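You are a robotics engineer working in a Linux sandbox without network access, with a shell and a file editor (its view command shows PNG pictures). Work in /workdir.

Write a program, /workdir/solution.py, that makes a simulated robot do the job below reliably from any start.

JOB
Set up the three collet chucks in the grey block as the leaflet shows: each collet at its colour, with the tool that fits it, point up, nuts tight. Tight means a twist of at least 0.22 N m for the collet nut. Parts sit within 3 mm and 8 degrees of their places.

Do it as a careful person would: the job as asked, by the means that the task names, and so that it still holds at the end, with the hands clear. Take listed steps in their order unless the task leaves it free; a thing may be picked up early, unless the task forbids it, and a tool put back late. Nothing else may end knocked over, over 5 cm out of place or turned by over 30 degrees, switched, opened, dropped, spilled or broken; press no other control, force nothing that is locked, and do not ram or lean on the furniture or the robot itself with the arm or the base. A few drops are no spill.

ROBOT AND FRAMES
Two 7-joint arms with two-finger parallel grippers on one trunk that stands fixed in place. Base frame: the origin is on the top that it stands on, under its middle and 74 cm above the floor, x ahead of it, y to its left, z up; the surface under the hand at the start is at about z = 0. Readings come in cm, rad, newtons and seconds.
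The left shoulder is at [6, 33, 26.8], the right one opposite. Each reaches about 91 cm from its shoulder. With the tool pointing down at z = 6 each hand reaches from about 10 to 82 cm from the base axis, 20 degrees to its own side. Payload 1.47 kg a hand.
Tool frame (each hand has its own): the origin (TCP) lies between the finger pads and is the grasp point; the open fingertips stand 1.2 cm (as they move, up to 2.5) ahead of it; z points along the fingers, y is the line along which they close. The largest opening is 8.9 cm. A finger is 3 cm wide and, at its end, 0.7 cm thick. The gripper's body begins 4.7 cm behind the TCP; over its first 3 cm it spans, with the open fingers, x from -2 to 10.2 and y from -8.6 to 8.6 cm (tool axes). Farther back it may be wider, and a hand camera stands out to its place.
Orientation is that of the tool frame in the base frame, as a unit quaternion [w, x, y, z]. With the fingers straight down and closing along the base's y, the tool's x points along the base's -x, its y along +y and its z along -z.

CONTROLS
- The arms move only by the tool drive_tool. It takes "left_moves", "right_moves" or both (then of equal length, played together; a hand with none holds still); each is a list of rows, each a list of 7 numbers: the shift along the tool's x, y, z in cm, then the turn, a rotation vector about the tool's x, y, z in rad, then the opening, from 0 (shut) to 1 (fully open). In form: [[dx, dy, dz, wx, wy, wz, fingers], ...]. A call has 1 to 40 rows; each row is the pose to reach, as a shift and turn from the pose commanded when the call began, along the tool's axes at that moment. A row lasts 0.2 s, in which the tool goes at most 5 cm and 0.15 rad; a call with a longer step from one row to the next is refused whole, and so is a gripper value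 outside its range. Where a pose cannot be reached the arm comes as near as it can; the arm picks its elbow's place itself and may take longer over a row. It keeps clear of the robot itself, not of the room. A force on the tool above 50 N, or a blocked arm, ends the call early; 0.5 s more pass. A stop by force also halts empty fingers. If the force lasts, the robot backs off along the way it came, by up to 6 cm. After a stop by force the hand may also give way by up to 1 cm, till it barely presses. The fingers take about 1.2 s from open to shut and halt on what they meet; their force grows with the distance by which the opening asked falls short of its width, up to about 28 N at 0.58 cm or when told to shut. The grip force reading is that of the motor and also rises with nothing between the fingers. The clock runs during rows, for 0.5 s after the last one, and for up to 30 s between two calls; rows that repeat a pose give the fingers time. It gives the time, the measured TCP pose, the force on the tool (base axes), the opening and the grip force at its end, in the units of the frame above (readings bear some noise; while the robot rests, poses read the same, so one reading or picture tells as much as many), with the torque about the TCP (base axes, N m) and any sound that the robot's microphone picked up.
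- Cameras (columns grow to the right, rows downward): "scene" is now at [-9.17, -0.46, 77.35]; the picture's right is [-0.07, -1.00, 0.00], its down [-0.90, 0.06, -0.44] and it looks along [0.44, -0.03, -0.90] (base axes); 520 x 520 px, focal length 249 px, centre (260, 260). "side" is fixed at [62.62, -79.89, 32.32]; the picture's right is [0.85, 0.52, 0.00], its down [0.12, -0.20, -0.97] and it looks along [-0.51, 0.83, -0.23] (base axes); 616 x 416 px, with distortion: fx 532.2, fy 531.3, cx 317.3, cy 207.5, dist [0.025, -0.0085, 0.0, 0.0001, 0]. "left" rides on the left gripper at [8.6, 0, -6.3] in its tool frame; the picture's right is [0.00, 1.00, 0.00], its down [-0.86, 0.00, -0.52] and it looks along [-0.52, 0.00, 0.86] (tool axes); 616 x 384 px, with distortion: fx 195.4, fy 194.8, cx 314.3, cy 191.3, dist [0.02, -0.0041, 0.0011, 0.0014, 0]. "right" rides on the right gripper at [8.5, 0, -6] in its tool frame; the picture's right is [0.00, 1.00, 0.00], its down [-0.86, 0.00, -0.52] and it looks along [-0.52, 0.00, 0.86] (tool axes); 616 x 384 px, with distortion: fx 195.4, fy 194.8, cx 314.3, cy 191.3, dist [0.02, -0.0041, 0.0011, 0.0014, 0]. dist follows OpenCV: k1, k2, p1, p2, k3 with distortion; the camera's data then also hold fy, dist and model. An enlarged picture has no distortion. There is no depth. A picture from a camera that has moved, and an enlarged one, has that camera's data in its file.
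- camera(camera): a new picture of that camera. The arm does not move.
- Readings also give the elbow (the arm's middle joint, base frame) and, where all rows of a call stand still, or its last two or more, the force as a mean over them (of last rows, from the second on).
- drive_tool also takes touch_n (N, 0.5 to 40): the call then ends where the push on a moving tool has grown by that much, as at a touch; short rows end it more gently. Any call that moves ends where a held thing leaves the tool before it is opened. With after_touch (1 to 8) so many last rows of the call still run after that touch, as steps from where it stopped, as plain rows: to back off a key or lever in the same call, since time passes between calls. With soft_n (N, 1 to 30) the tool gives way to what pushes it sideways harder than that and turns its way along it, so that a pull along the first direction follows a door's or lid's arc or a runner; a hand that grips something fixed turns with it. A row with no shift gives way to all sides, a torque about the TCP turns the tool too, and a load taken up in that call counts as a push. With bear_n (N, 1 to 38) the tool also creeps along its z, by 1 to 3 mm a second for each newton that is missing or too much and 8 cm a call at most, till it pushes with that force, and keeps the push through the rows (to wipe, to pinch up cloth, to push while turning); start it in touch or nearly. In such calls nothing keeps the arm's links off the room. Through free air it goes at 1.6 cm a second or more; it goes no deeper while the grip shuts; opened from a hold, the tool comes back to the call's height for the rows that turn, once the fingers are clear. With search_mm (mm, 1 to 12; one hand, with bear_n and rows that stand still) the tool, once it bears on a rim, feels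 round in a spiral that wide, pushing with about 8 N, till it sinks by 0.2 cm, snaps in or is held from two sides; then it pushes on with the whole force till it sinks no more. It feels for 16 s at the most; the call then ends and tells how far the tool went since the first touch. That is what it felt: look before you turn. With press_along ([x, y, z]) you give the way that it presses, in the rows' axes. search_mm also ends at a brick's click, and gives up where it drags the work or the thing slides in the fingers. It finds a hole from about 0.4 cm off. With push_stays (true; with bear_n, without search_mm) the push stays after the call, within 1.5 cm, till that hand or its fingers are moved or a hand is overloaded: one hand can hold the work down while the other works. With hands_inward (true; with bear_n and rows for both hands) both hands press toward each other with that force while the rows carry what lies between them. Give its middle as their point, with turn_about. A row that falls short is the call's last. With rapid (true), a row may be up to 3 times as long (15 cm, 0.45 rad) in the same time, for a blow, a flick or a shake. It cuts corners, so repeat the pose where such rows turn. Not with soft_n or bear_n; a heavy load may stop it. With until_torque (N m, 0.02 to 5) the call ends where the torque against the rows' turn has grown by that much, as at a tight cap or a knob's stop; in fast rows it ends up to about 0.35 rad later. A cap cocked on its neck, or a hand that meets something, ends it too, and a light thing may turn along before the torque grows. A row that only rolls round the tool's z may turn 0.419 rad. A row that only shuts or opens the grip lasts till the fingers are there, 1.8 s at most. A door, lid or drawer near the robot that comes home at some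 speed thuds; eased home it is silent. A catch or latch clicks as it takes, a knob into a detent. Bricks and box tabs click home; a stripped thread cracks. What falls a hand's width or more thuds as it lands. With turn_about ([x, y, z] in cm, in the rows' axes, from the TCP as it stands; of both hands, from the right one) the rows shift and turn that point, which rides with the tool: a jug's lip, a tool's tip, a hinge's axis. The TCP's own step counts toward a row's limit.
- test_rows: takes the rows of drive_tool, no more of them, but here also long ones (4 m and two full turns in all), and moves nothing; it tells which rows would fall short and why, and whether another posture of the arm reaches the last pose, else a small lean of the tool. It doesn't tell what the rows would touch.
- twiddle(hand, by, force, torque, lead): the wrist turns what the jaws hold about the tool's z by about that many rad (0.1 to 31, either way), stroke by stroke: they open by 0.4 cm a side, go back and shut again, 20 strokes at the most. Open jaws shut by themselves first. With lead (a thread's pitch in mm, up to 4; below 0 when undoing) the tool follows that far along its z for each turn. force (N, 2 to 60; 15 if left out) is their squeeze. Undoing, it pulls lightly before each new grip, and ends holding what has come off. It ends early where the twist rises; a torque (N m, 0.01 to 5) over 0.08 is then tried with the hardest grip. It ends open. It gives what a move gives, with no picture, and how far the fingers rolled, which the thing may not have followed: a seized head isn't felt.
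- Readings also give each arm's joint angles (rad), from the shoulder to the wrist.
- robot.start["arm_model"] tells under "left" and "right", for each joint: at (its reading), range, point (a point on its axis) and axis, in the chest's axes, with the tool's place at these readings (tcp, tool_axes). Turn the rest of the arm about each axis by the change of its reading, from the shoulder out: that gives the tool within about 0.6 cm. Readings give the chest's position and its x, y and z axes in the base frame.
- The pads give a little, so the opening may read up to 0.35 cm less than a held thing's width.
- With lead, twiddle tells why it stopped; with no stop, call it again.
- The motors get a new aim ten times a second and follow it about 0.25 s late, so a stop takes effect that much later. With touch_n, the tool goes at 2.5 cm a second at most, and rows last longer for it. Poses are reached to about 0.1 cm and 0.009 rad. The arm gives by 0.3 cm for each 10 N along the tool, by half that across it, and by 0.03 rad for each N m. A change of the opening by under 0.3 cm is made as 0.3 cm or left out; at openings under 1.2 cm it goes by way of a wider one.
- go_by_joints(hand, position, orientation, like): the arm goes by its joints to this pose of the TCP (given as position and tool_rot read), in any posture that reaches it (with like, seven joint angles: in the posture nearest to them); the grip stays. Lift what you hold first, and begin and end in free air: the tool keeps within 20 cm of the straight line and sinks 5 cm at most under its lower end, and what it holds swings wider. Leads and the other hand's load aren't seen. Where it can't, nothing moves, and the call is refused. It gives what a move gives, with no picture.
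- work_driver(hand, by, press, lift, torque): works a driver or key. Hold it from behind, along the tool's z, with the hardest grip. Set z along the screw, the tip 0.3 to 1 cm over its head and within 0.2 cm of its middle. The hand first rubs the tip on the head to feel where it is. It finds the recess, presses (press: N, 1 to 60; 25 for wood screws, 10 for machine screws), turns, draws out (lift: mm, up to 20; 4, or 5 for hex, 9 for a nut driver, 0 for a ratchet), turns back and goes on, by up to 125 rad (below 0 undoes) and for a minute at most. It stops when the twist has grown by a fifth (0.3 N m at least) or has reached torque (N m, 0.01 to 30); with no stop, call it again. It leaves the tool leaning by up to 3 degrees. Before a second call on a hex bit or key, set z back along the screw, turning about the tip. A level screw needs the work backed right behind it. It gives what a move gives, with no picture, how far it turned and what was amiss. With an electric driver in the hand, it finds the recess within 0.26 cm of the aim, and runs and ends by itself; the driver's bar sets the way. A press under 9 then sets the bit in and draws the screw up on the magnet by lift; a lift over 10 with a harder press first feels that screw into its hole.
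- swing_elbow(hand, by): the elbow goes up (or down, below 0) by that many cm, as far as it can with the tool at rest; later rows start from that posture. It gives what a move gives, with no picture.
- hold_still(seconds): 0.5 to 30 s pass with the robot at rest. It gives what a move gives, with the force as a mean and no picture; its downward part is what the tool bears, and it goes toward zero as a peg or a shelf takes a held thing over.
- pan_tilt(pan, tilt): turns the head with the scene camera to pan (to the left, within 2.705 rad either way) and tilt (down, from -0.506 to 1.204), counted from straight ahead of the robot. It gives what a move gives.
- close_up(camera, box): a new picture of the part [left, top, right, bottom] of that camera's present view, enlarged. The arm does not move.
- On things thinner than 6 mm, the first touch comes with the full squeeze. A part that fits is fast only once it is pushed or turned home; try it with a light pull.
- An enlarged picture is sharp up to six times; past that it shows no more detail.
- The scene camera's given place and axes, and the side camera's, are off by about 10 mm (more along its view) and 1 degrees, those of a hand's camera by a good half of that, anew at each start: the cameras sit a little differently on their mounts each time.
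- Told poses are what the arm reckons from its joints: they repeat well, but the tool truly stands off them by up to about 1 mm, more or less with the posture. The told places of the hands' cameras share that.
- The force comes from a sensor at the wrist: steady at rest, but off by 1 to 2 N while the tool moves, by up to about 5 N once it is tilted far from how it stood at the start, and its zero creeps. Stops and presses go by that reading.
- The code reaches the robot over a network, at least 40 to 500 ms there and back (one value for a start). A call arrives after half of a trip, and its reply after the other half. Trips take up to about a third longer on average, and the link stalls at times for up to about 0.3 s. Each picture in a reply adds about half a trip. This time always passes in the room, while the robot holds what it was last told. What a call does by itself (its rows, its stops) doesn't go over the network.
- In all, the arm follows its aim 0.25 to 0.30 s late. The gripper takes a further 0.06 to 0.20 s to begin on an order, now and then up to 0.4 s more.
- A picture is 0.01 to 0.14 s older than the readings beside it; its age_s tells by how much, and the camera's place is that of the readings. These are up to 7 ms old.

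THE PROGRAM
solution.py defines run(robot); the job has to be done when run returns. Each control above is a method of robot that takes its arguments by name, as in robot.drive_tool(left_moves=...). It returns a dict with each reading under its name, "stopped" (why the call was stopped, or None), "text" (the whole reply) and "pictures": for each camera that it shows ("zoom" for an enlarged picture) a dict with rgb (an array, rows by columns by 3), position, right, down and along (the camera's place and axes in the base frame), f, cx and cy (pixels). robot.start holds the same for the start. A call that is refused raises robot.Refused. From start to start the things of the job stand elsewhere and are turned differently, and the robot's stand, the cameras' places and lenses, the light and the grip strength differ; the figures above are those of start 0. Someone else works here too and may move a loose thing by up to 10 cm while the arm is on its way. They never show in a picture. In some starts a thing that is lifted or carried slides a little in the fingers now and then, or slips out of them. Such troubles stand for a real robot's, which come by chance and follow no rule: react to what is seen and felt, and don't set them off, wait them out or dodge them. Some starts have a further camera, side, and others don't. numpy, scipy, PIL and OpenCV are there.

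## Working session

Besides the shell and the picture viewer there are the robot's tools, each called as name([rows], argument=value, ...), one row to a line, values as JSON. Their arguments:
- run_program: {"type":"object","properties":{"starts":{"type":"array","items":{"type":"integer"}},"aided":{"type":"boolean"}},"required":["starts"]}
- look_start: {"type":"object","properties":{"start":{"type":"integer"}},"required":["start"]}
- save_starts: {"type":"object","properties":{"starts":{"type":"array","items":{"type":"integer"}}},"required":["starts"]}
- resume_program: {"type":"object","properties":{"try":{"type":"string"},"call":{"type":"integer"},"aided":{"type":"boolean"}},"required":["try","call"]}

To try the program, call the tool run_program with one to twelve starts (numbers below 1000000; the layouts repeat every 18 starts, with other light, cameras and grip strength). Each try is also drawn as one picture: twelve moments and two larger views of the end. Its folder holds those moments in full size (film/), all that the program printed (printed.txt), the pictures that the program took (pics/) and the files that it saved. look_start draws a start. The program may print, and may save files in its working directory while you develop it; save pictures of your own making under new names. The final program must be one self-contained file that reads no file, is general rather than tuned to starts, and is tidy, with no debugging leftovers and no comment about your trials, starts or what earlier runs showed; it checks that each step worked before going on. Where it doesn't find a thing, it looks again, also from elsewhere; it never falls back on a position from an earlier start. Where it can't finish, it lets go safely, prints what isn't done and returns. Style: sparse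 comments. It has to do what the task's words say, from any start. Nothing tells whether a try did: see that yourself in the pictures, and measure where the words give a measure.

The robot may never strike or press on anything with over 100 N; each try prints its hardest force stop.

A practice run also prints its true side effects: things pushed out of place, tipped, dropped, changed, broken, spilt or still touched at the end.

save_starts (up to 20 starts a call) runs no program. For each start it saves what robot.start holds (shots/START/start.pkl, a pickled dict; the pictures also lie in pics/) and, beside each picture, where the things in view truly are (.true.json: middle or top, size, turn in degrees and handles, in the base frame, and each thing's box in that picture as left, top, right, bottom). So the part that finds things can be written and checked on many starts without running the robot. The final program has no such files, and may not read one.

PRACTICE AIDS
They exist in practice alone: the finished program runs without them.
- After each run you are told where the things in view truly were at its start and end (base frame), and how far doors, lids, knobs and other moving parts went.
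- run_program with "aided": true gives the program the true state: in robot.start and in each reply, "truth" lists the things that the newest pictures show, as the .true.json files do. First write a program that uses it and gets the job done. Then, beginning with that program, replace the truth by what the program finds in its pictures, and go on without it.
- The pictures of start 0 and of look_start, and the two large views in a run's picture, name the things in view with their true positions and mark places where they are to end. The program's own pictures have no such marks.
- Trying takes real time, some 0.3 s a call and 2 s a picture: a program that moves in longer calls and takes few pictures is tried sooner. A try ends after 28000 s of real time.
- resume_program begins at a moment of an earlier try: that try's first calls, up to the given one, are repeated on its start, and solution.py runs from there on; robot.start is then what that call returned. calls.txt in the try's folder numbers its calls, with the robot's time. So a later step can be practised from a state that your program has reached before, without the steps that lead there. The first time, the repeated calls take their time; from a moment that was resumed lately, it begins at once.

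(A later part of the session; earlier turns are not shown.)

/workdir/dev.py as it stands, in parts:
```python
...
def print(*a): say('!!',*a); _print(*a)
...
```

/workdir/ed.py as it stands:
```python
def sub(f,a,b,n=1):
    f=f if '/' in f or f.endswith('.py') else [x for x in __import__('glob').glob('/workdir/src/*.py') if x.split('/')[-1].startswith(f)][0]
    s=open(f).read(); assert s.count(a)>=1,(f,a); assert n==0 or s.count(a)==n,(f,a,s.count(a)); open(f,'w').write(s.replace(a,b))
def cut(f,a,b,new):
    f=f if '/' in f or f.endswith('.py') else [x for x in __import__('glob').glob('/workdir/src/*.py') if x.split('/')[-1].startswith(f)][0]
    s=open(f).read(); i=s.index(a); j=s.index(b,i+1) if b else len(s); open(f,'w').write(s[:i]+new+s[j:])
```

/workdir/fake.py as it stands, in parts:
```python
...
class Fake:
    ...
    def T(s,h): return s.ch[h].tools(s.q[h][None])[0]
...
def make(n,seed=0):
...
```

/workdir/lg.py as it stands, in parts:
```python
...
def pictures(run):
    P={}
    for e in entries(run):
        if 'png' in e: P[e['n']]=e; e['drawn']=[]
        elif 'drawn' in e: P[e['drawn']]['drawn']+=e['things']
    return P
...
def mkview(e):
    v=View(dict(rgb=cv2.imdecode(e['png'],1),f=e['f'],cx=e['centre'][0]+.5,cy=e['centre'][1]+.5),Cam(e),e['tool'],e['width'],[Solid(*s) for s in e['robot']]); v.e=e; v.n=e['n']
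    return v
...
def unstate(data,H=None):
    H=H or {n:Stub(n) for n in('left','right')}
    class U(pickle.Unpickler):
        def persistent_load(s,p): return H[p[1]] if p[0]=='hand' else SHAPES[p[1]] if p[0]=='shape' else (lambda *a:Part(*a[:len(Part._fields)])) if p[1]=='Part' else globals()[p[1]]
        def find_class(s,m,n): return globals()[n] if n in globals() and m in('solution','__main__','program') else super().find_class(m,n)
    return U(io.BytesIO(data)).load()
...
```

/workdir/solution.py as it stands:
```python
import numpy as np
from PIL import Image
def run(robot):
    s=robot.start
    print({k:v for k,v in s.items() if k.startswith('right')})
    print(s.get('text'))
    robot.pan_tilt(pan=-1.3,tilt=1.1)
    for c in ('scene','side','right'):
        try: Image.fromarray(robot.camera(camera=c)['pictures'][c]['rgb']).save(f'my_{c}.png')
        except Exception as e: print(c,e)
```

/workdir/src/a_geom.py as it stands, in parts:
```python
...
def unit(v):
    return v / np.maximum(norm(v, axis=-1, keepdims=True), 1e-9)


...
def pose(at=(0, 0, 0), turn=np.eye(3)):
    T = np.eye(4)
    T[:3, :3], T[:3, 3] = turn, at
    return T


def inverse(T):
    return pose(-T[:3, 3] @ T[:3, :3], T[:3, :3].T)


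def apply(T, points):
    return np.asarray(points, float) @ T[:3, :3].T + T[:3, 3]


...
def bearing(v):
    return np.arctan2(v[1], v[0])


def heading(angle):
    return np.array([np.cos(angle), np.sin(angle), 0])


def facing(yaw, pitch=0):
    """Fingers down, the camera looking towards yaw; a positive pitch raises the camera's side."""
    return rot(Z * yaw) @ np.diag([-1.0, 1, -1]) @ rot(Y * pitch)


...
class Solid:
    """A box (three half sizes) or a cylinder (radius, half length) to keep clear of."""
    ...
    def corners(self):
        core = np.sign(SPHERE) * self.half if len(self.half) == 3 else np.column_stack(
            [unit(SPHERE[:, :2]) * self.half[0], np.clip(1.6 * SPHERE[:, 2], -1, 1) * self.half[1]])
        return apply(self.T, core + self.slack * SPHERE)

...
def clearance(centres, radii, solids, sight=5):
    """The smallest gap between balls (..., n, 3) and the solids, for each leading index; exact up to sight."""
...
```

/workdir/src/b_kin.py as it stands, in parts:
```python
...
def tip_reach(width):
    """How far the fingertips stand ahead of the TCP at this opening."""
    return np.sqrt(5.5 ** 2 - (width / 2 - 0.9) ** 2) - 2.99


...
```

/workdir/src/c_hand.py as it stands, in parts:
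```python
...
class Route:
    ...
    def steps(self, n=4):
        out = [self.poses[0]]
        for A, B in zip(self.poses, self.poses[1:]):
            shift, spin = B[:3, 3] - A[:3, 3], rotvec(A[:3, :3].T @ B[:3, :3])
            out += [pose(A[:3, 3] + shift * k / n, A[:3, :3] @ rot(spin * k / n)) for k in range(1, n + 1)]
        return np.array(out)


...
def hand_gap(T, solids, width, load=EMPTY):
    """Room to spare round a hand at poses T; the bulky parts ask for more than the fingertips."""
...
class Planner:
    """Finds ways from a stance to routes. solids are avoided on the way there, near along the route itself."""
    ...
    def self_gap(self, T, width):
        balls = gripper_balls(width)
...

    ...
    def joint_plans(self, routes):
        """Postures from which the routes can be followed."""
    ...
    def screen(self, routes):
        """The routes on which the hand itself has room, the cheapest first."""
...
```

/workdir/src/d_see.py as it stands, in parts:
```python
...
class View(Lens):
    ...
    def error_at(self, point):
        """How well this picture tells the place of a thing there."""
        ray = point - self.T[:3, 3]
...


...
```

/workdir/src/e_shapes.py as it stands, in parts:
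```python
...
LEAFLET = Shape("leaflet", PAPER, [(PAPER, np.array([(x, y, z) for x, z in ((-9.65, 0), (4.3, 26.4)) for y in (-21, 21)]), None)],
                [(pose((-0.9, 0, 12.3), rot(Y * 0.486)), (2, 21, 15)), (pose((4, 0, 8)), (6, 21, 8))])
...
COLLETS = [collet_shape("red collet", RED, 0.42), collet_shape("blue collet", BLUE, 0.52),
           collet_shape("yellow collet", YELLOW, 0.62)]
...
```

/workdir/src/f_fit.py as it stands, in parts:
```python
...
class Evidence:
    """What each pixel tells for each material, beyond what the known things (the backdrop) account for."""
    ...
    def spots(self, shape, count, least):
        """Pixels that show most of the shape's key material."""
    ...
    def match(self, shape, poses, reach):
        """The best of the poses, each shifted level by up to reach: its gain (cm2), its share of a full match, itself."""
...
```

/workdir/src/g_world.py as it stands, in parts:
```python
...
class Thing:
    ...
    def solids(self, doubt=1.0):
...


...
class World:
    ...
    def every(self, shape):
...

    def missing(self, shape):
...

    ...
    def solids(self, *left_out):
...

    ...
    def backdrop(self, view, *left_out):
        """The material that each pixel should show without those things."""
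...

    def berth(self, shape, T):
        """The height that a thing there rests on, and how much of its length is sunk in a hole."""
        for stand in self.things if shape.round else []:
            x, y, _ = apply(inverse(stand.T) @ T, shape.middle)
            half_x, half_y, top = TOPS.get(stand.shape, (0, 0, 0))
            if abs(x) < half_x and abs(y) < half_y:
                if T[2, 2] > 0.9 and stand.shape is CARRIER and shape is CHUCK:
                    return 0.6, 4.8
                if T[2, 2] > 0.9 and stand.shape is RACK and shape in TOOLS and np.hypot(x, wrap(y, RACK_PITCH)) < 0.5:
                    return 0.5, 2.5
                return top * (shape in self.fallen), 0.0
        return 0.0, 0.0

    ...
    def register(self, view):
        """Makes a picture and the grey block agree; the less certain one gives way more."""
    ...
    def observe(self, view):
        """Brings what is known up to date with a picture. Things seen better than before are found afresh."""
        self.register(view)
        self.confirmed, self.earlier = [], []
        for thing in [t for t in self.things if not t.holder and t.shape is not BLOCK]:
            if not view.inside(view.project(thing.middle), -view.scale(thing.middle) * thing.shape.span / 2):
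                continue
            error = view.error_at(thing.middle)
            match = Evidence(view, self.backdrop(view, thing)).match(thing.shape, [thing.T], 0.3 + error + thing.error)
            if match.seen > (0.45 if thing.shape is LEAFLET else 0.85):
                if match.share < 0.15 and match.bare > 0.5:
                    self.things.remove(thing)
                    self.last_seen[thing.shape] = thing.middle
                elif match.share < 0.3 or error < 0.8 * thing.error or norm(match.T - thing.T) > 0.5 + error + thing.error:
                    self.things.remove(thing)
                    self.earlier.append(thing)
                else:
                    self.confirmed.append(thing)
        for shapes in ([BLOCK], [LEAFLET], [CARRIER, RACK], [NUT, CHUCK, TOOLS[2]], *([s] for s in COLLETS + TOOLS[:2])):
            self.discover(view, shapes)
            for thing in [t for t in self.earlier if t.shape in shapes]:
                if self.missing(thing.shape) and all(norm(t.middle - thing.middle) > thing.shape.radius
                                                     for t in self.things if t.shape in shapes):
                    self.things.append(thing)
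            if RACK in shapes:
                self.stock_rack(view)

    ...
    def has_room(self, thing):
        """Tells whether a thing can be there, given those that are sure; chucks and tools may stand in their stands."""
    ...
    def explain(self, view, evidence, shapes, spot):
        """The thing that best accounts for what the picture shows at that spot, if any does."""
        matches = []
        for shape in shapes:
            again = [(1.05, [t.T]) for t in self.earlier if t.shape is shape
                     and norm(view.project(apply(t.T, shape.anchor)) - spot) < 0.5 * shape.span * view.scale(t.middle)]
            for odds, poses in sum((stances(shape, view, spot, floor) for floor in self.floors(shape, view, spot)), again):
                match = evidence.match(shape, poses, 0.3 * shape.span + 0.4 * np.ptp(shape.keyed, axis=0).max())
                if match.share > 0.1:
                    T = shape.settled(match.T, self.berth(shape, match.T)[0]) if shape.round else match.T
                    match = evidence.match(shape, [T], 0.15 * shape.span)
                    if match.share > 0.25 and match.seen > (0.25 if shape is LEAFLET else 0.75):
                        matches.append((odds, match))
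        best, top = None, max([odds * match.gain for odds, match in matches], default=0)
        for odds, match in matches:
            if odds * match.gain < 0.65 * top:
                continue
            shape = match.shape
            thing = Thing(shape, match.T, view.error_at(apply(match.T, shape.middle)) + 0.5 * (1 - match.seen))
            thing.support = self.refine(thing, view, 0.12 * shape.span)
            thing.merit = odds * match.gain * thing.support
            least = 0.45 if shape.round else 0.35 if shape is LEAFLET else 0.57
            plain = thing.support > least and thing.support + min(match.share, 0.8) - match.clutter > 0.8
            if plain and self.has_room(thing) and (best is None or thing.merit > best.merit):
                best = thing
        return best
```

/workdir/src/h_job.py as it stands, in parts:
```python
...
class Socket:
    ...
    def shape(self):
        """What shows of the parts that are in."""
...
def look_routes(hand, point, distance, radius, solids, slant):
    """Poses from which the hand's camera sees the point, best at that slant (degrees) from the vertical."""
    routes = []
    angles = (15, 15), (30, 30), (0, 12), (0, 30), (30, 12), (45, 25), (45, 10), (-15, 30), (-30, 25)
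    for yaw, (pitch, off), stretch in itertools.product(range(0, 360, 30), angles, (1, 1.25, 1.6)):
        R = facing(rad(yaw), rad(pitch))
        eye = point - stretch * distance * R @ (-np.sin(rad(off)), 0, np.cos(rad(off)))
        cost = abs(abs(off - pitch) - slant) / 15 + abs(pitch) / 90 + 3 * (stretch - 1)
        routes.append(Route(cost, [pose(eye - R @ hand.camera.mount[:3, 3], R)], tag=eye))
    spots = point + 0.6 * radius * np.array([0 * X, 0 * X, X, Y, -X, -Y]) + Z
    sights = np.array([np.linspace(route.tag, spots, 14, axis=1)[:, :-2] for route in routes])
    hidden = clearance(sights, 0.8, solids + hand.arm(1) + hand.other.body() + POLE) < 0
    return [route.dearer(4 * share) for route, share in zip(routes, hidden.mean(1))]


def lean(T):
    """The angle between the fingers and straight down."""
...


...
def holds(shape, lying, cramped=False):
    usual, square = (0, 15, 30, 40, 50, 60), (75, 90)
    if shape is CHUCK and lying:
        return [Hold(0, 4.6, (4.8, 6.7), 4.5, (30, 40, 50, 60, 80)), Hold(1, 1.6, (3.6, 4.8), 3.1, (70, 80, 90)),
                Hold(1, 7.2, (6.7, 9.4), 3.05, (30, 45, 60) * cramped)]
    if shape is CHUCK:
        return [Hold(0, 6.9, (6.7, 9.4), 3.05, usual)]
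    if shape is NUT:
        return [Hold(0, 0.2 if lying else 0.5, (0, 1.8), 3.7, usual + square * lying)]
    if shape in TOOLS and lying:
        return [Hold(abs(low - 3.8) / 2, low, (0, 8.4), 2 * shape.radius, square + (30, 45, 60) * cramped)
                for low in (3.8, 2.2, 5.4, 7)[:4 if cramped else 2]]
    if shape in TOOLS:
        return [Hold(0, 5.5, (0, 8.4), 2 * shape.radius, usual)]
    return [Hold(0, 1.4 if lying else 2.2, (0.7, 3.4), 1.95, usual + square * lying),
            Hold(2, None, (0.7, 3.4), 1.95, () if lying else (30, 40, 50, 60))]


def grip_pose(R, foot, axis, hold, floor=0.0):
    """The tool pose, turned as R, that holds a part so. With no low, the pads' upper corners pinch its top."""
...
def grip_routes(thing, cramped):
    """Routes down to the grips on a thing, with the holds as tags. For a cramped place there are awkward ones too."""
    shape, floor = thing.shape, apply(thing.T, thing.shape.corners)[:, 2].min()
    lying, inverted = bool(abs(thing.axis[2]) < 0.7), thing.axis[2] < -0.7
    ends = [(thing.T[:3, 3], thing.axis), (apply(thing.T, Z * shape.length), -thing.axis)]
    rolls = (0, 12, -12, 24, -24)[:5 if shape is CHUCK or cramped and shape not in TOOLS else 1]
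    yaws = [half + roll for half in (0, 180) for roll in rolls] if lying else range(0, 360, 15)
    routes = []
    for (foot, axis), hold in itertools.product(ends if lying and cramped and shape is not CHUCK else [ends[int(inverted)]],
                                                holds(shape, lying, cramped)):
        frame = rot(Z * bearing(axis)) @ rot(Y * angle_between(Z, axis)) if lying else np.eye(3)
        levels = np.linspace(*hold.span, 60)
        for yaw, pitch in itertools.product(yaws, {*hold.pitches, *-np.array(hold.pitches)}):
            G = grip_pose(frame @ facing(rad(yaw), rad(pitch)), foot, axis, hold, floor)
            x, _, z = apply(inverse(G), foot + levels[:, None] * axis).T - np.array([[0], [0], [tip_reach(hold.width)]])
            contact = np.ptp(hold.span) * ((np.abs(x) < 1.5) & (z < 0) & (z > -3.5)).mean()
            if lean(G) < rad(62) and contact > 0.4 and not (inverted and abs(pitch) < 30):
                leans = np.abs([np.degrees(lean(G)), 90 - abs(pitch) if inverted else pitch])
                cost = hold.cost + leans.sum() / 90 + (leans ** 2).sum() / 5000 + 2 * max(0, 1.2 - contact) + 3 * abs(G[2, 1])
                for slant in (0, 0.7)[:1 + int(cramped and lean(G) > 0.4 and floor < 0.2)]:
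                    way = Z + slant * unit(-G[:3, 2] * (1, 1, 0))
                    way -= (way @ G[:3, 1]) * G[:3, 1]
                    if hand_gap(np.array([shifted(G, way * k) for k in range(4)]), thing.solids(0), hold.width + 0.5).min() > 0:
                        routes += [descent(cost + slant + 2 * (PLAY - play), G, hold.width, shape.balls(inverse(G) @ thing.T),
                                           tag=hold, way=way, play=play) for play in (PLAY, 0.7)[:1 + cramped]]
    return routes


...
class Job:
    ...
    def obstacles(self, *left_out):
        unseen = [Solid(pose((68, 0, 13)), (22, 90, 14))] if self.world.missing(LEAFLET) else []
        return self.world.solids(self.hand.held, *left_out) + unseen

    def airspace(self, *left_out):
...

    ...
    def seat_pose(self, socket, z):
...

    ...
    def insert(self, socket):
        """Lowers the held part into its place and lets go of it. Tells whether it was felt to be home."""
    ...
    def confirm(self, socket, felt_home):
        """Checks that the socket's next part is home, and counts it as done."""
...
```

```bash
cd /workdir && python3 - <<'E'
from PIL import Image
import os
ims=[Image.open(f'runs/038_start219/my_{c}.png') for c in ('scene','side','right') if os.path.exists(f'runs/038_start219/my_{c}.png')]
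W=sum(i.width for i in ims); H=max(i.height for i in ims); o=Image.new('RGB',(W,H)); x=0
for i in ims: o.paste(i,(x,0)); x+=i.width
o.save('v/a.png')
E
cat > /tmp/q.py <<'E'
import sys; sys.path.insert(0,'/workdir')
from lg import *
P=pictures('037_219')
last=None
for n in range(0,80):
    if n not in P: continue
    st=unstate(P[n]['state'])[0]; W=st['world']
    c=W.every(LEAFLET); s=str([(t.T[:3,3].round(1),round(np.degrees(bearing(t.T[:,0]))),round(t.error,2),round(t.support,2)) for t in c])
    if s!=last: print(n,P[n]['calls'],P[n]['tag'],s)
    last=s
print([(s.T[:3,3],s.half) for s in c[0].solids()])
E
python3 /tmp/q.py; grep -n "LEAFLET" src/e_shapes.py; sed -n '/^def leaflet/,/^$/p' src/e_shapes.py
```

```text
0 6 calibrate right []
6 22 look right [(array([ 57.7, -38. ,   0. ]), 4, np.float64(0.75), np.float64(0.99))]
[(array([ 56.76, -38.07,  12.3 ]), array([ 2., 21., 15.])), (array([ 61.65, -37.73,   8.  ]), array([ 6., 21.,  8.]))]
131:LEAFLET = Shape("leaflet", PAPER, [(PAPER, np.array([(x, y, z) for x, z in ((-9.65, 0), (4.3, 26.4)) for y in (-21, 21)]), None)],
```

View /workdir/v/a.png

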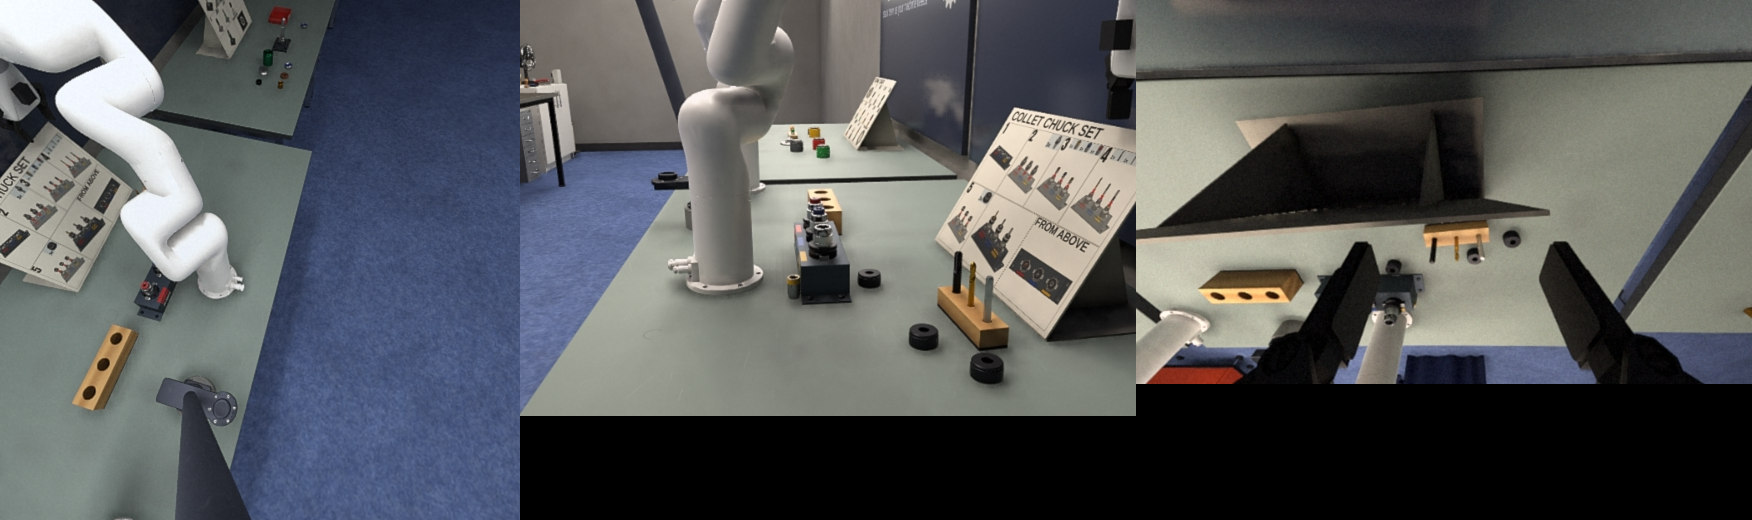

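```bash
cd /workdir && python3 - <<'E'
from PIL import Image, ImageDraw
import glob
o=Image.new('RGB',(6*320,3*320))
for n in range(18):
    f=sorted(glob.glob(f'shots/{n}/pics/*scene.png'))[0]; im=Image.open(f).convert('RGB').resize((320,320)); ImageDraw.Draw(im).text((3,3),str(n),fill=(255,255,0)); o.paste(im,(n%6*320,n//6*320))
o.save('v/a.png')
E
```

```text
(no output)
```

View /workdir/v/a.png

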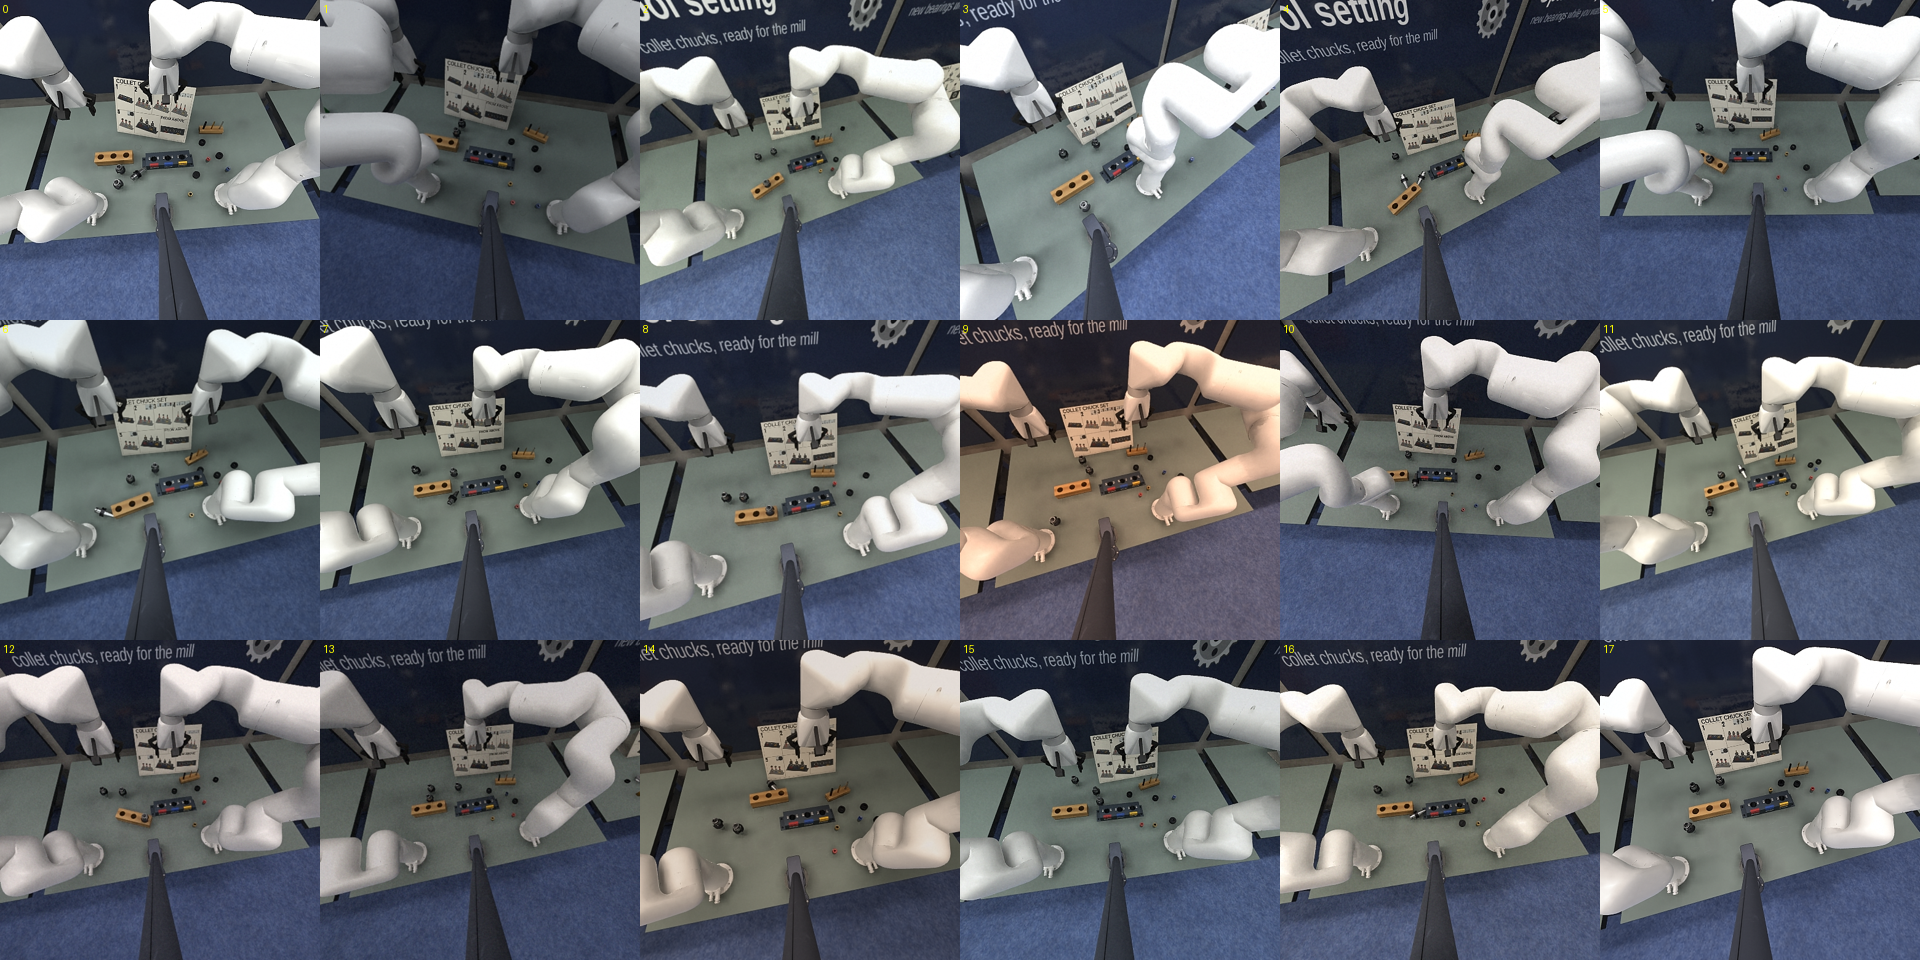

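```bash
cd /workdir; cat src/e_shapes.py; cat > /tmp/q.py <<'E'
import sys; sys.path.insert(0,'/workdir')
from lg import *
P=pictures('037_219')
for n in (26,38):
    W=unstate(P[n]['state'])[0]['world']; v=mkview(P[n]); W.register(v)
    t=W.every(COLLETS[2])[0]; error=v.error_at(t.middle)
    m=Evidence(v,W.backdrop(v,t)).match(t.shape,[t.T],0.3+error+t.error); print(n,error,m._replace(shape=0,T=m.T[:3,3]))
    ev=Evidence(v,W.backdrop(v)); W.confirmed=[]; W.earlier=[]
    for s in ev.spots(t.shape,7,0.07):
        th=W.explain(v,ev,[t.shape],s); print('  ',s,th and (th.T[:3,3],th.upright,th.support))
E
python3 /tmp/q.py
```

```text
# ---------------------------------------------------------------- what the things look like

def circle(z, radius, y=0.0):
    angles = np.linspace(0, 2 * np.pi, 48, endpoint=False)
    return np.stack([radius * np.cos(angles), y + radius * np.sin(angles), z + 0 * angles], 1)


def lathe(material, *profile):
    return material, np.vstack([circle(z, radius) for z, radius in profile]), None


def disc(material, z, radius, side=1, y=0.0):
    return material, circle(z, radius, y), side * Z


def box(material, xs, ys, zs, normal=None):
    return material, np.array(list(itertools.product(xs, ys, zs)), float), normal


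class Shape:
    """Convex pieces (material, corners, normal if flat) stacked along z, with the foot at the origin.

    key is the material to search for. bulk lists (pose, half sizes) of the solids that fill the shape."""

    def __init__(self, name, key, pieces, bulk=None, count=1):
        self.name, self.key, self.pieces, self.count = name, key, pieces, count
        self.corners = np.vstack([piece[1] for piece in pieces])
        low, high = self.corners.min(0), self.corners.max(0)
        self.middle, self.length, self.radius = (low + high) / 2, high[2], high[:2].max()
        self.span = norm(self.corners - self.middle, axis=1).max()
        self.levels = np.array([piece[1][:, 2].mean() for piece in pieces]).round(3)
        self.keyed = np.vstack([corners for material, corners, _ in pieces if material == key])
        self.anchor, self.round, self.sunk = self.keyed.mean(0), bulk is None, -np.inf
        self.bulk = bulk or [(pose((0, 0, (a + b) / 2)), (radius, (b - a) / 2)) for a, b, radius in
                             {(c[:, 2].min(), c[:, 2].max(), norm(c[:, :2], axis=1).max().round(2))
                              for _, c, normal in pieces if normal is None and len(c) > 8}]

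    def outlines(self, lens, seen):
        """Material, pixels and corners of each piece's outline, back to front; seen is the pose before the lens."""
        eye = inverse(seen)[:3, 3]
        for k in np.argsort(-np.abs(self.levels - eye[2]), kind="stable"):
            material, corners, normal = self.pieces[k]
            if normal is None or normal @ unit(eye - corners[0]) > 0.05:
                points = apply(seen, corners)
                if points[:, 2].max() > 1:
                    uv = np.clip(lens.pixels(points), -2e4, 2e4)
                    hull = cv2.convexHull(uv.astype(np.float32), returnPoints=False)[:, 0]
                    yield material, uv[hull], corners[hull]

    def paint(self, image, lens, T, value=None):
        for material, uv, _ in self.outlines(lens, inverse(lens.T) @ T):
            fill(image, uv, material if value is None else value)
        return image

    def above(self, level):
        """The pieces, cut off below that level."""
        return [(material, np.column_stack([corners[:, :2], np.maximum(corners[:, 2], level)]), normal)
                for material, corners, normal in self.pieces if corners[:, 2].max() > level + 0.1]

    def balls(self, T):
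        """Rows of x, y, z, radius that cover a round shape at pose T."""
        return np.array([(*apply(T @ part, z * Z), radius + 0.2) for part, (radius, half) in self.bulk
                         for z in np.linspace(-half, half, 2 * int(np.ceil(half / radius)) + 1)[1::2]])

    def cut(self, level):
        """What shows of a round shape that is sunk up to that level."""
        if level <= 0:
            return self
        shape = Shape(self.name, self.key, self.above(level))
        shape.sunk = level + 0.02
        return shape

    def settled(self, T, floor=0.0):
        return shifted(T, Z * (floor - apply(T, self.corners)[:, 2].min()))


BLOCK_TOP, SOCKETS = 5.36, (7.5, 0, -7.5)
CARRIER_PITCH, RACK_PITCH = 6.8, 4.8


def block_shape():
    pieces = [box(SLATE, (-3.82, 3.82), (-13.9, 13.9), (0, 0.4)), box(SLATE, (-3.82, 3.82), (-11.78, 11.78), (0, BLOCK_TOP))]
    for colour, y in zip((RED, BLUE, YELLOW), SOCKETS):
        label = (y - 2.23, y + 2.23)
        pieces += [box(colour, (-3.61, -2.645), label, [BLOCK_TOP], Z), box(colour, [-3.82], label, (3.65, 4.95), -X)]
        pieces += [box(BRIGHT, (-0.67, 0.67), (y + side * 1.77, y + side * 2.72), [BLOCK_TOP + 0.82], Z) for side in (-1, 1)]
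    return Shape("grey block", BLUE, pieces, [(pose((0, 0, 0.3)), (3.82, 13.9, 0.3)), (pose((0, 0, 2.7)), (3.82, 11.8, 2.7)),
                                              (pose((0, 0, 5.6)), (0.7, 10.3, 0.6))])


def chuck_shape():
    wing = np.linspace(-1, 1, 21) * np.arccos(0.805 / 2.3)
    flange = [(DARK, np.array([(side * 2.3 * np.cos(a), 2.3 * np.sin(a), z) for a in wing for z in (4.8, 6.7)]), None)
              for side in (-1, 1)] + [box(DARK, (-0.9, 0.9), (-1.63, 1.63), (4.8, 6.7))]
    nose = [lathe(DARK, (6.7, 1.51), (7, 1.51)), lathe(STEEL, (7, 1.51), (8.3, 1.51)),
            lathe(STEEL, (8.3, 1.37), (9.45, 1.34), (9.6, 1.23))]
    return Shape("chuck", DARK, [lathe(STEEL, (0, 0.88), (4.8, 1.58)), *flange, *nose], count=3)


def collet_shape(name, colour, bore):
    return Shape(name, colour, [lathe(STEEL, (0, 0.87), (0.7, 1), (2.45, 1)), lathe(colour, (2.45, 1), (3.27, 1)),
                                lathe(STEEL, (3.27, 0.98), (3.4, 0.88)), disc(colour, 3.4, 0.86),
                                disc(STEEL, 3.4, bore + 0.17), disc(HOLE, 3.4, bore + 0.06)])


def tool_shape(name, material, radius, tip):
    face = [disc(BRIGHT, 8.8, tip)] * (material == STEEL)
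    return Shape(name, material, [lathe(material, (0, radius), (8.4, radius), (8.8, tip)), *face])


def wooden_shape(name, half, pitch, hole):
    x, y, z = half
    return Shape(name, WOOD, [box(FLANK, (-x, x), (-y, y), (0.25, 2 * z)), box(WOOD, (-x, x), (-y, y), [2 * z], Z)]
                 + [disc(HOLE, 2 * z, hole, y=k * pitch) for k in (-1, 0, 1) if hole], [(pose((0, 0, z)), half)])


def fingers_shape(width):
    tip, pad = tip_reach(width) - 0.228, 0.497 * width
    layers = (1.383, 0, 0.22, 3.48, -0.105), (1.638, 0.22, 0.687, 3.5, 0), (0.836, 0.687, 1.38, 3.5, 0.89)
    return Shape("fingers", DARK, [box(DARK, (-x, x), (side * (pad + inner), side * (pad + outer)), (tip - back, tip - front))
                                   for side in (-1, 1) for x, inner, outer, back, front in layers], bulk=[None])


BLOCK, CHUCK = block_shape(), chuck_shape()
LYING_CHUCK = Shape("lying chuck", DARK, CHUCK.pieces + [disc(DARK, 9.6, 1.05)])
CARRIER = wooden_shape("chuck carrier", (2.9, 10, 2.7), CARRIER_PITCH, 1.62)
RACK = wooden_shape("drill block", (2, 7, 1.5), RACK_PITCH, 0)
TOPS = {BLOCK: (3.8, 11.8, BLOCK_TOP), CARRIER: (2.9, 10, 5.4), RACK: (2, 7, 3)}
LEAFLET = Shape("leaflet", PAPER, [(PAPER, np.array([(x, y, z) for x, z in ((-9.65, 0), (4.3, 26.4)) for y in (-21, 21)]), None)],
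                [(pose((-0.9, 0, 12.3), rot(Y * 0.486)), (2, 21, 15)), (pose((4, 0, 8)), (6, 21, 8))])
BORE = Shape("empty hole", HOLE, [disc(HOLE, 2.5, 0.42)], bulk=[None])
NUT = Shape("nut", DARK, [lathe(DARK, (0, 1.88), (1.8, 1.87), (2.05, 1.74)), disc(HOLE, 2.05, 0.74), disc(HOLE, 0, 1.4, -1)],
            count=3)
COLLETS = [collet_shape("red collet", RED, 0.42), collet_shape("blue collet", BLUE, 0.52),
           collet_shape("yellow collet", YELLOW, 0.62)]
TOOLS = [tool_shape("gold drill", GOLD, 0.4, 0.05), tool_shape("silver reamer", STEEL, 0.5, 0.38),
         tool_shape("black tap", DARK, 0.6, 0.35)]
26 0.34643807686217865 Match(shape=0, T=array([ 17.04, -41.15,   0.  ]), gain=np.float64(0.3111660048854594), share=np.float64(0.13836742800241514), seen=np.float64(1.0), bare=np.float64(0.00679258077732558), clutter=np.float32(0.017601103))
   [482.88 264.58] (array([ 16.78, -34.34,   1.  ]), np.False_, np.float64(0.48287609434245016))
38 0.13280828582584284 Match(shape=0, T=array([ 17.9 , -34.04,   1.  ]), gain=np.float64(-0.4578356855976338), share=np.float64(-0.18892560434128064), seen=np.float64(1.0), bare=np.float64(0.3288808168141843), clutter=np.float32(-0.0))
```

```bash
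cd /workdir && python3 - <<'E'
from ed import *
sub('h_','''        unseen = [Solid(pose((68, 0, 13)), (22, 90, 14))] if self.world.missing(LEAFLET) else []
        return self.world.solids(self.hand.held, *left_out) + unseen
''','''        wall = [Solid(pose(self.world.centre + (66, 0, 50)), (20, 150, 60))]
        unseen = [Solid(pose((68, 0, 13)), (22, 90, 14))] if self.world.missing(LEAFLET) else []
        return self.world.solids(self.hand.held, *left_out) + wall + unseen
''')
sub('g_','''    def berth(self, shape, T):
''','''    def screened(self, thing, eye):
        """The share of a part that the blocks and the leaflet hide from the eye."""
        points = apply(thing.T, thing.shape.corners[::5])
        points = points[points[:, 2] > sum(self.berth(thing.shape, thing.T))]
        rays = np.linspace(points, points + 15 * unit(eye - points), 16, axis=1)[:, 1:]
        screens = [solid for t in self.things if not t.shape.round and t.shape is not LEAFLET for solid in t.solids(0)]
        return (clearance(rays, 0, screens) < 0).mean() if thing.shape.round and len(points) else 0.0

    def berth(self, shape, T):
''')
sub('g_','''            if match.seen > (0.45 if thing.shape is LEAFLET else 0.85):
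                if match.share < 0.15 and match.bare > 0.5:
''','''            if match.seen > (0.45 if thing.shape is LEAFLET else 0.85) and self.screened(thing, view.T[:3, 3]) < 0.5:
                if match.share < 0.15 and match.bare > 0.5 or match.share < -0.05:
''')
sub('g_','''            if plain and self.has_room(thing) and (best is None or thing.merit > best.merit):
                best = thing
''','''            possible = self.has_room(thing) and self.screened(thing, view.T[:3, 3]) < 0.6
            if plain and possible and (best is None or thing.merit > best.merit):
                best = thing
''')
sub('g_','The share of a part that the blocks and the leaflet hide from the eye.','The share of a part that the blocks hide from the eye.')
sub('g_','for t in self.things if not t.shape.round and t.shape is not LEAFLET for solid','for t in self.things if t.shape in TOPS for solid')
cut('h_','''        for yaw, pitch in itertools.product(yaws, {*hold.pitches''','''                for slant in (0, 0.7)''','''        for yaw, pitch, aside in itertools.product(yaws, {*hold.pitches, *-np.array(hold.pitches)}, asides):
            if aside and (abs(pitch) > 30 or hold.low is None):
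                continue
            G = grip_pose(frame @ facing(rad(yaw), rad(pitch)), foot + aside * heading(rad(yaw)), axis, hold, floor)
            x, _, z = apply(inverse(G), foot + levels[:, None] * axis).T - np.array([[0], [0], [tip_reach(hold.width)]])
            contact = np.ptp(hold.span) * ((np.abs(x) < 1.5 - abs(aside) / 2) & (z < 0) & (z > -3.5)).mean()
            if lean(G) < rad(62) and contact > 0.4 and not (inverted and abs(pitch) < 30):
                leans = np.abs([np.degrees(lean(G)), 90 - abs(pitch) if inverted else pitch])
                cost = hold.cost + leans.sum() / 90 + (leans ** 2).sum() / 5000
                cost += 2 * max(0, 1.2 - contact) + 3 * abs(G[2, 1]) + abs(aside)
''')
sub('h_','''    routes = []
    for (foot, axis), hold in itertools''','''    asides = (0, 0.7, -0.7)[:3 if cramped and thing.upright else 1]
    routes = []
    for (foot, axis), hold in itertools''')
E
cat > t9.py <<'E'
from fake import *
r,j=make(3); t=j.world.every(COLLETS[2])[0]
for s in j.sockets:
    c=j.world.every(CHUCK)[0]; c.holder=s; c.T=j.seat_pose(s,.62); j.confirm(s,True)
for u in j.world.things: u.error=.1
near=j.obstacles(t); h=j.hands[1]; pl=Planner(h,h.stance,j.airspace(),near)
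for cr in (False,True):
    R=[x for x in grip_routes(t,cr) if hand_gap(x.poses[1],near,x.width)>0]
    S=pl.screen(R); print(len(R),len(S))
    for x in S[:40]:
        G=x.poses[1]; st=x.steps(2); p=pl.joint_plans([x])
        print(G[:3,3],'yaw %.0f pitch %.0f w %.1f cost %.1f room %.2f own %.2f'%(np.degrees(bearing(-G[:3,0])),np.degrees(np.arcsin(G[2,0])),x.width,x.cost,hand_gap(st,near,x.width).min(),pl.self_gap(st,x.width).min()),['%.1f'%q.cost for q in p])
E
python3 t9.py
```

```text
38 4
[ 17.1  -41.1    4.71] yaw 30 pitch 0 w 3.5 cost 2.4 room 0.12 own 2.27 ['inf', 'inf']
[ 15.47 -42.73   3.76] yaw 45 pitch -40 w 3.5 cost 6.8 room 0.41 own 1.79 ['9.8', '9.9']
[ 15.47 -42.73   3.76] yaw -135 pitch 40 w 3.5 cost 6.8 room 0.41 own 1.79 ['10.2', '10.3']
[ 15.38 -42.82   3.26] yaw -135 pitch 50 w 3.5 cost 7.0 room 0.24 own 2.22 ['9.8', '9.9']
160 21
[ 16.42 -41.28   4.71] yaw 15 pitch 0 w 3.5 cost 1.2 room 0.75 own 2.91 ['inf', 'inf']
[ 16.4  -41.1    4.71] yaw 180 pitch 0 w 3.5 cost 1.6 room 0.18 own 3.95 ['inf', 'inf']
[ 16.67 -41.22   5.01] yaw 15 pitch 15 w 3.5 cost 1.9 room 0.41 own 3.77 ['inf', 'inf']
[ 16.67 -41.22   5.01] yaw -165 pitch -15 w 3.5 cost 1.9 room 0.41 own 4.42 ['8.4', '8.6']
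[ 16.71 -41.32   5.01] yaw 30 pitch 15 w 3.5 cost 2.2 room 0.38 own 2.98 ['9.0', '9.2']
[ 17.1  -41.1    4.71] yaw 30 pitch 0 w 3.5 cost 2.4 room 0.12 own 2.27 ['inf', 'inf']
[ 16.49 -41.45   4.71] yaw 30 pitch 0 w 3.5 cost 3.2 room 0.47 own 1.87 ['inf', 'inf']
[ 16.4  -41.1    4.71] yaw 180 pitch 0 w 2.6 cost 3.4 room 0.18 own 3.95 ['inf', 'inf']
[ 16.42 -41.28   4.71] yaw 15 pitch 0 w 2.6 cost 3.5 room 0.38 own 2.97 ['inf', 'inf']
[ 16.67 -41.22   5.01] yaw 15 pitch 15 w 2.6 cost 3.8 room 0.29 own 3.77 ['inf', 'inf']
[ 16.67 -41.22   5.01] yaw -165 pitch -15 w 2.6 cost 3.8 room 0.29 own 4.43 ['10.3', '10.6']
[ 16.18 -41.35   5.01] yaw 15 pitch -15 w 3.5 cost 4.9 room 0.50 own 1.65 ['inf', 'inf']
[ 16.18 -41.35   5.01] yaw -165 pitch 15 w 3.5 cost 4.9 room 0.50 own 1.65 ['inf', 'inf']
[ 15.47 -42.73   3.76] yaw 45 pitch -40 w 3.5 cost 6.8 room 0.41 own 1.79 ['9.8', '9.9']
[ 15.47 -42.73   3.76] yaw -135 pitch 40 w 3.5 cost 6.8 room 0.41 own 1.79 ['10.2', '10.3']
[ 16.18 -41.35   5.01] yaw 15 pitch -15 w 2.6 cost 6.9 room 0.28 own 1.71 ['inf', 'inf']
[ 16.18 -41.35   5.01] yaw -165 pitch 15 w 2.6 cost 6.9 room 0.28 own 1.71 ['inf', 'inf']
[ 15.38 -42.82   3.26] yaw -135 pitch 50 w 3.5 cost 7.0 room 0.24 own 2.22 ['9.8', '9.9']
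[ 15.47 -42.73   3.76] yaw 45 pitch -40 w 3.5 cost 7.5 room 0.41 own 1.79 ['10.4', '10.6']
[ 15.47 -42.73   3.76] yaw -135 pitch 40 w 3.5 cost 7.5 room 0.41 own 1.79 ['10.8', '10.9']
[ 15.38 -42.82   3.26] yaw -135 pitch 50 w 3.5 cost 7.7 room 0.24 own 2.22 ['10.2', '10.3']
```

```bash
cd /workdir && python3 - <<'E'
from ed import *
sub('h_','''Hold(2, None, (0.7, 3.4), 1.95, () if lying else (30, 40, 50, 60))]''','''Hold(2, None, (0.7, 3.4), 1.95, (30, 40, 50, 60) * (cramped and not lying))]''')
E
python3 lg.py 037_219:29,30,36,25,73,74 cols=3 gamma=0.7; cat mgs.sh; cat mg3.py
```

```text
rm -f /tmp/mg_*.pkl; python3 mg.py 031_10{0,1,2,3,4,5} & python3 mg.py 031_1{06,07,08,09,10,11}; wait
python3 - <<'F'
import pickle,glob,numpy as np
R=sum((pickle.load(open(f,'rb')) for f in glob.glob('/tmp/mg_*.pkl')),[])
for name in ('chuck','collet','tool','nut'):
    for k in range(3):
        r=[x for x in R if (x[0]==name or name=='tool' and x[0] in('drill','reamer','tap')) and x[1]==k]; a=np.array([x[2:6] for x in r])
        print(name,k,len(r),'xy',np.percentile(a[:,0],[50,90,100]).round(2),'z',np.percentile(a[:,1],[50,90,100]).round(2),'deg',np.percentile(a[:,2],[50,90,100]).round(1),'t %.1f'%a[:,3].mean(),max(r,key=lambda x:x[2])[6])
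F
from lg import *
import lg
_fp=fit_pose; out=[]
def fp(view,shape,starts,frame,*a,**k):
    T,s=_fp(view,shape,starts,frame,*a,**k); D=inverse(frame)@T@inverse(B)@frame
    print(len(starts),'%.2f'%s,'foot',(T-B)[:3,3]@frame[:3,:3],'deg',np.degrees(rotvec(D[:3,:3])).round(1)); out.append(draw(view,[(shape,T)],gamma=.6)); return T,s
lg.fit_pose=fp
class H:
    def hold(s,t,g): t.T=s.T@g
for a in sys.argv[1:]:
    run,n=a.split(':'); e=pictures(run)[int(n)]; job,hs=unstate(e['state']); held,grip,_=hs[e['tag'].split()[1]][2]; B=held.T; print(a,held.shape.name)
    h=H(); h.T=e['tool']; h.width=e['width']; h.held=held; j=Job.__new__(Job); j.hand=h; j.world=job['world']; j.measure_grip(mkview(e))
sheet(out,'v/a.png',2)
```

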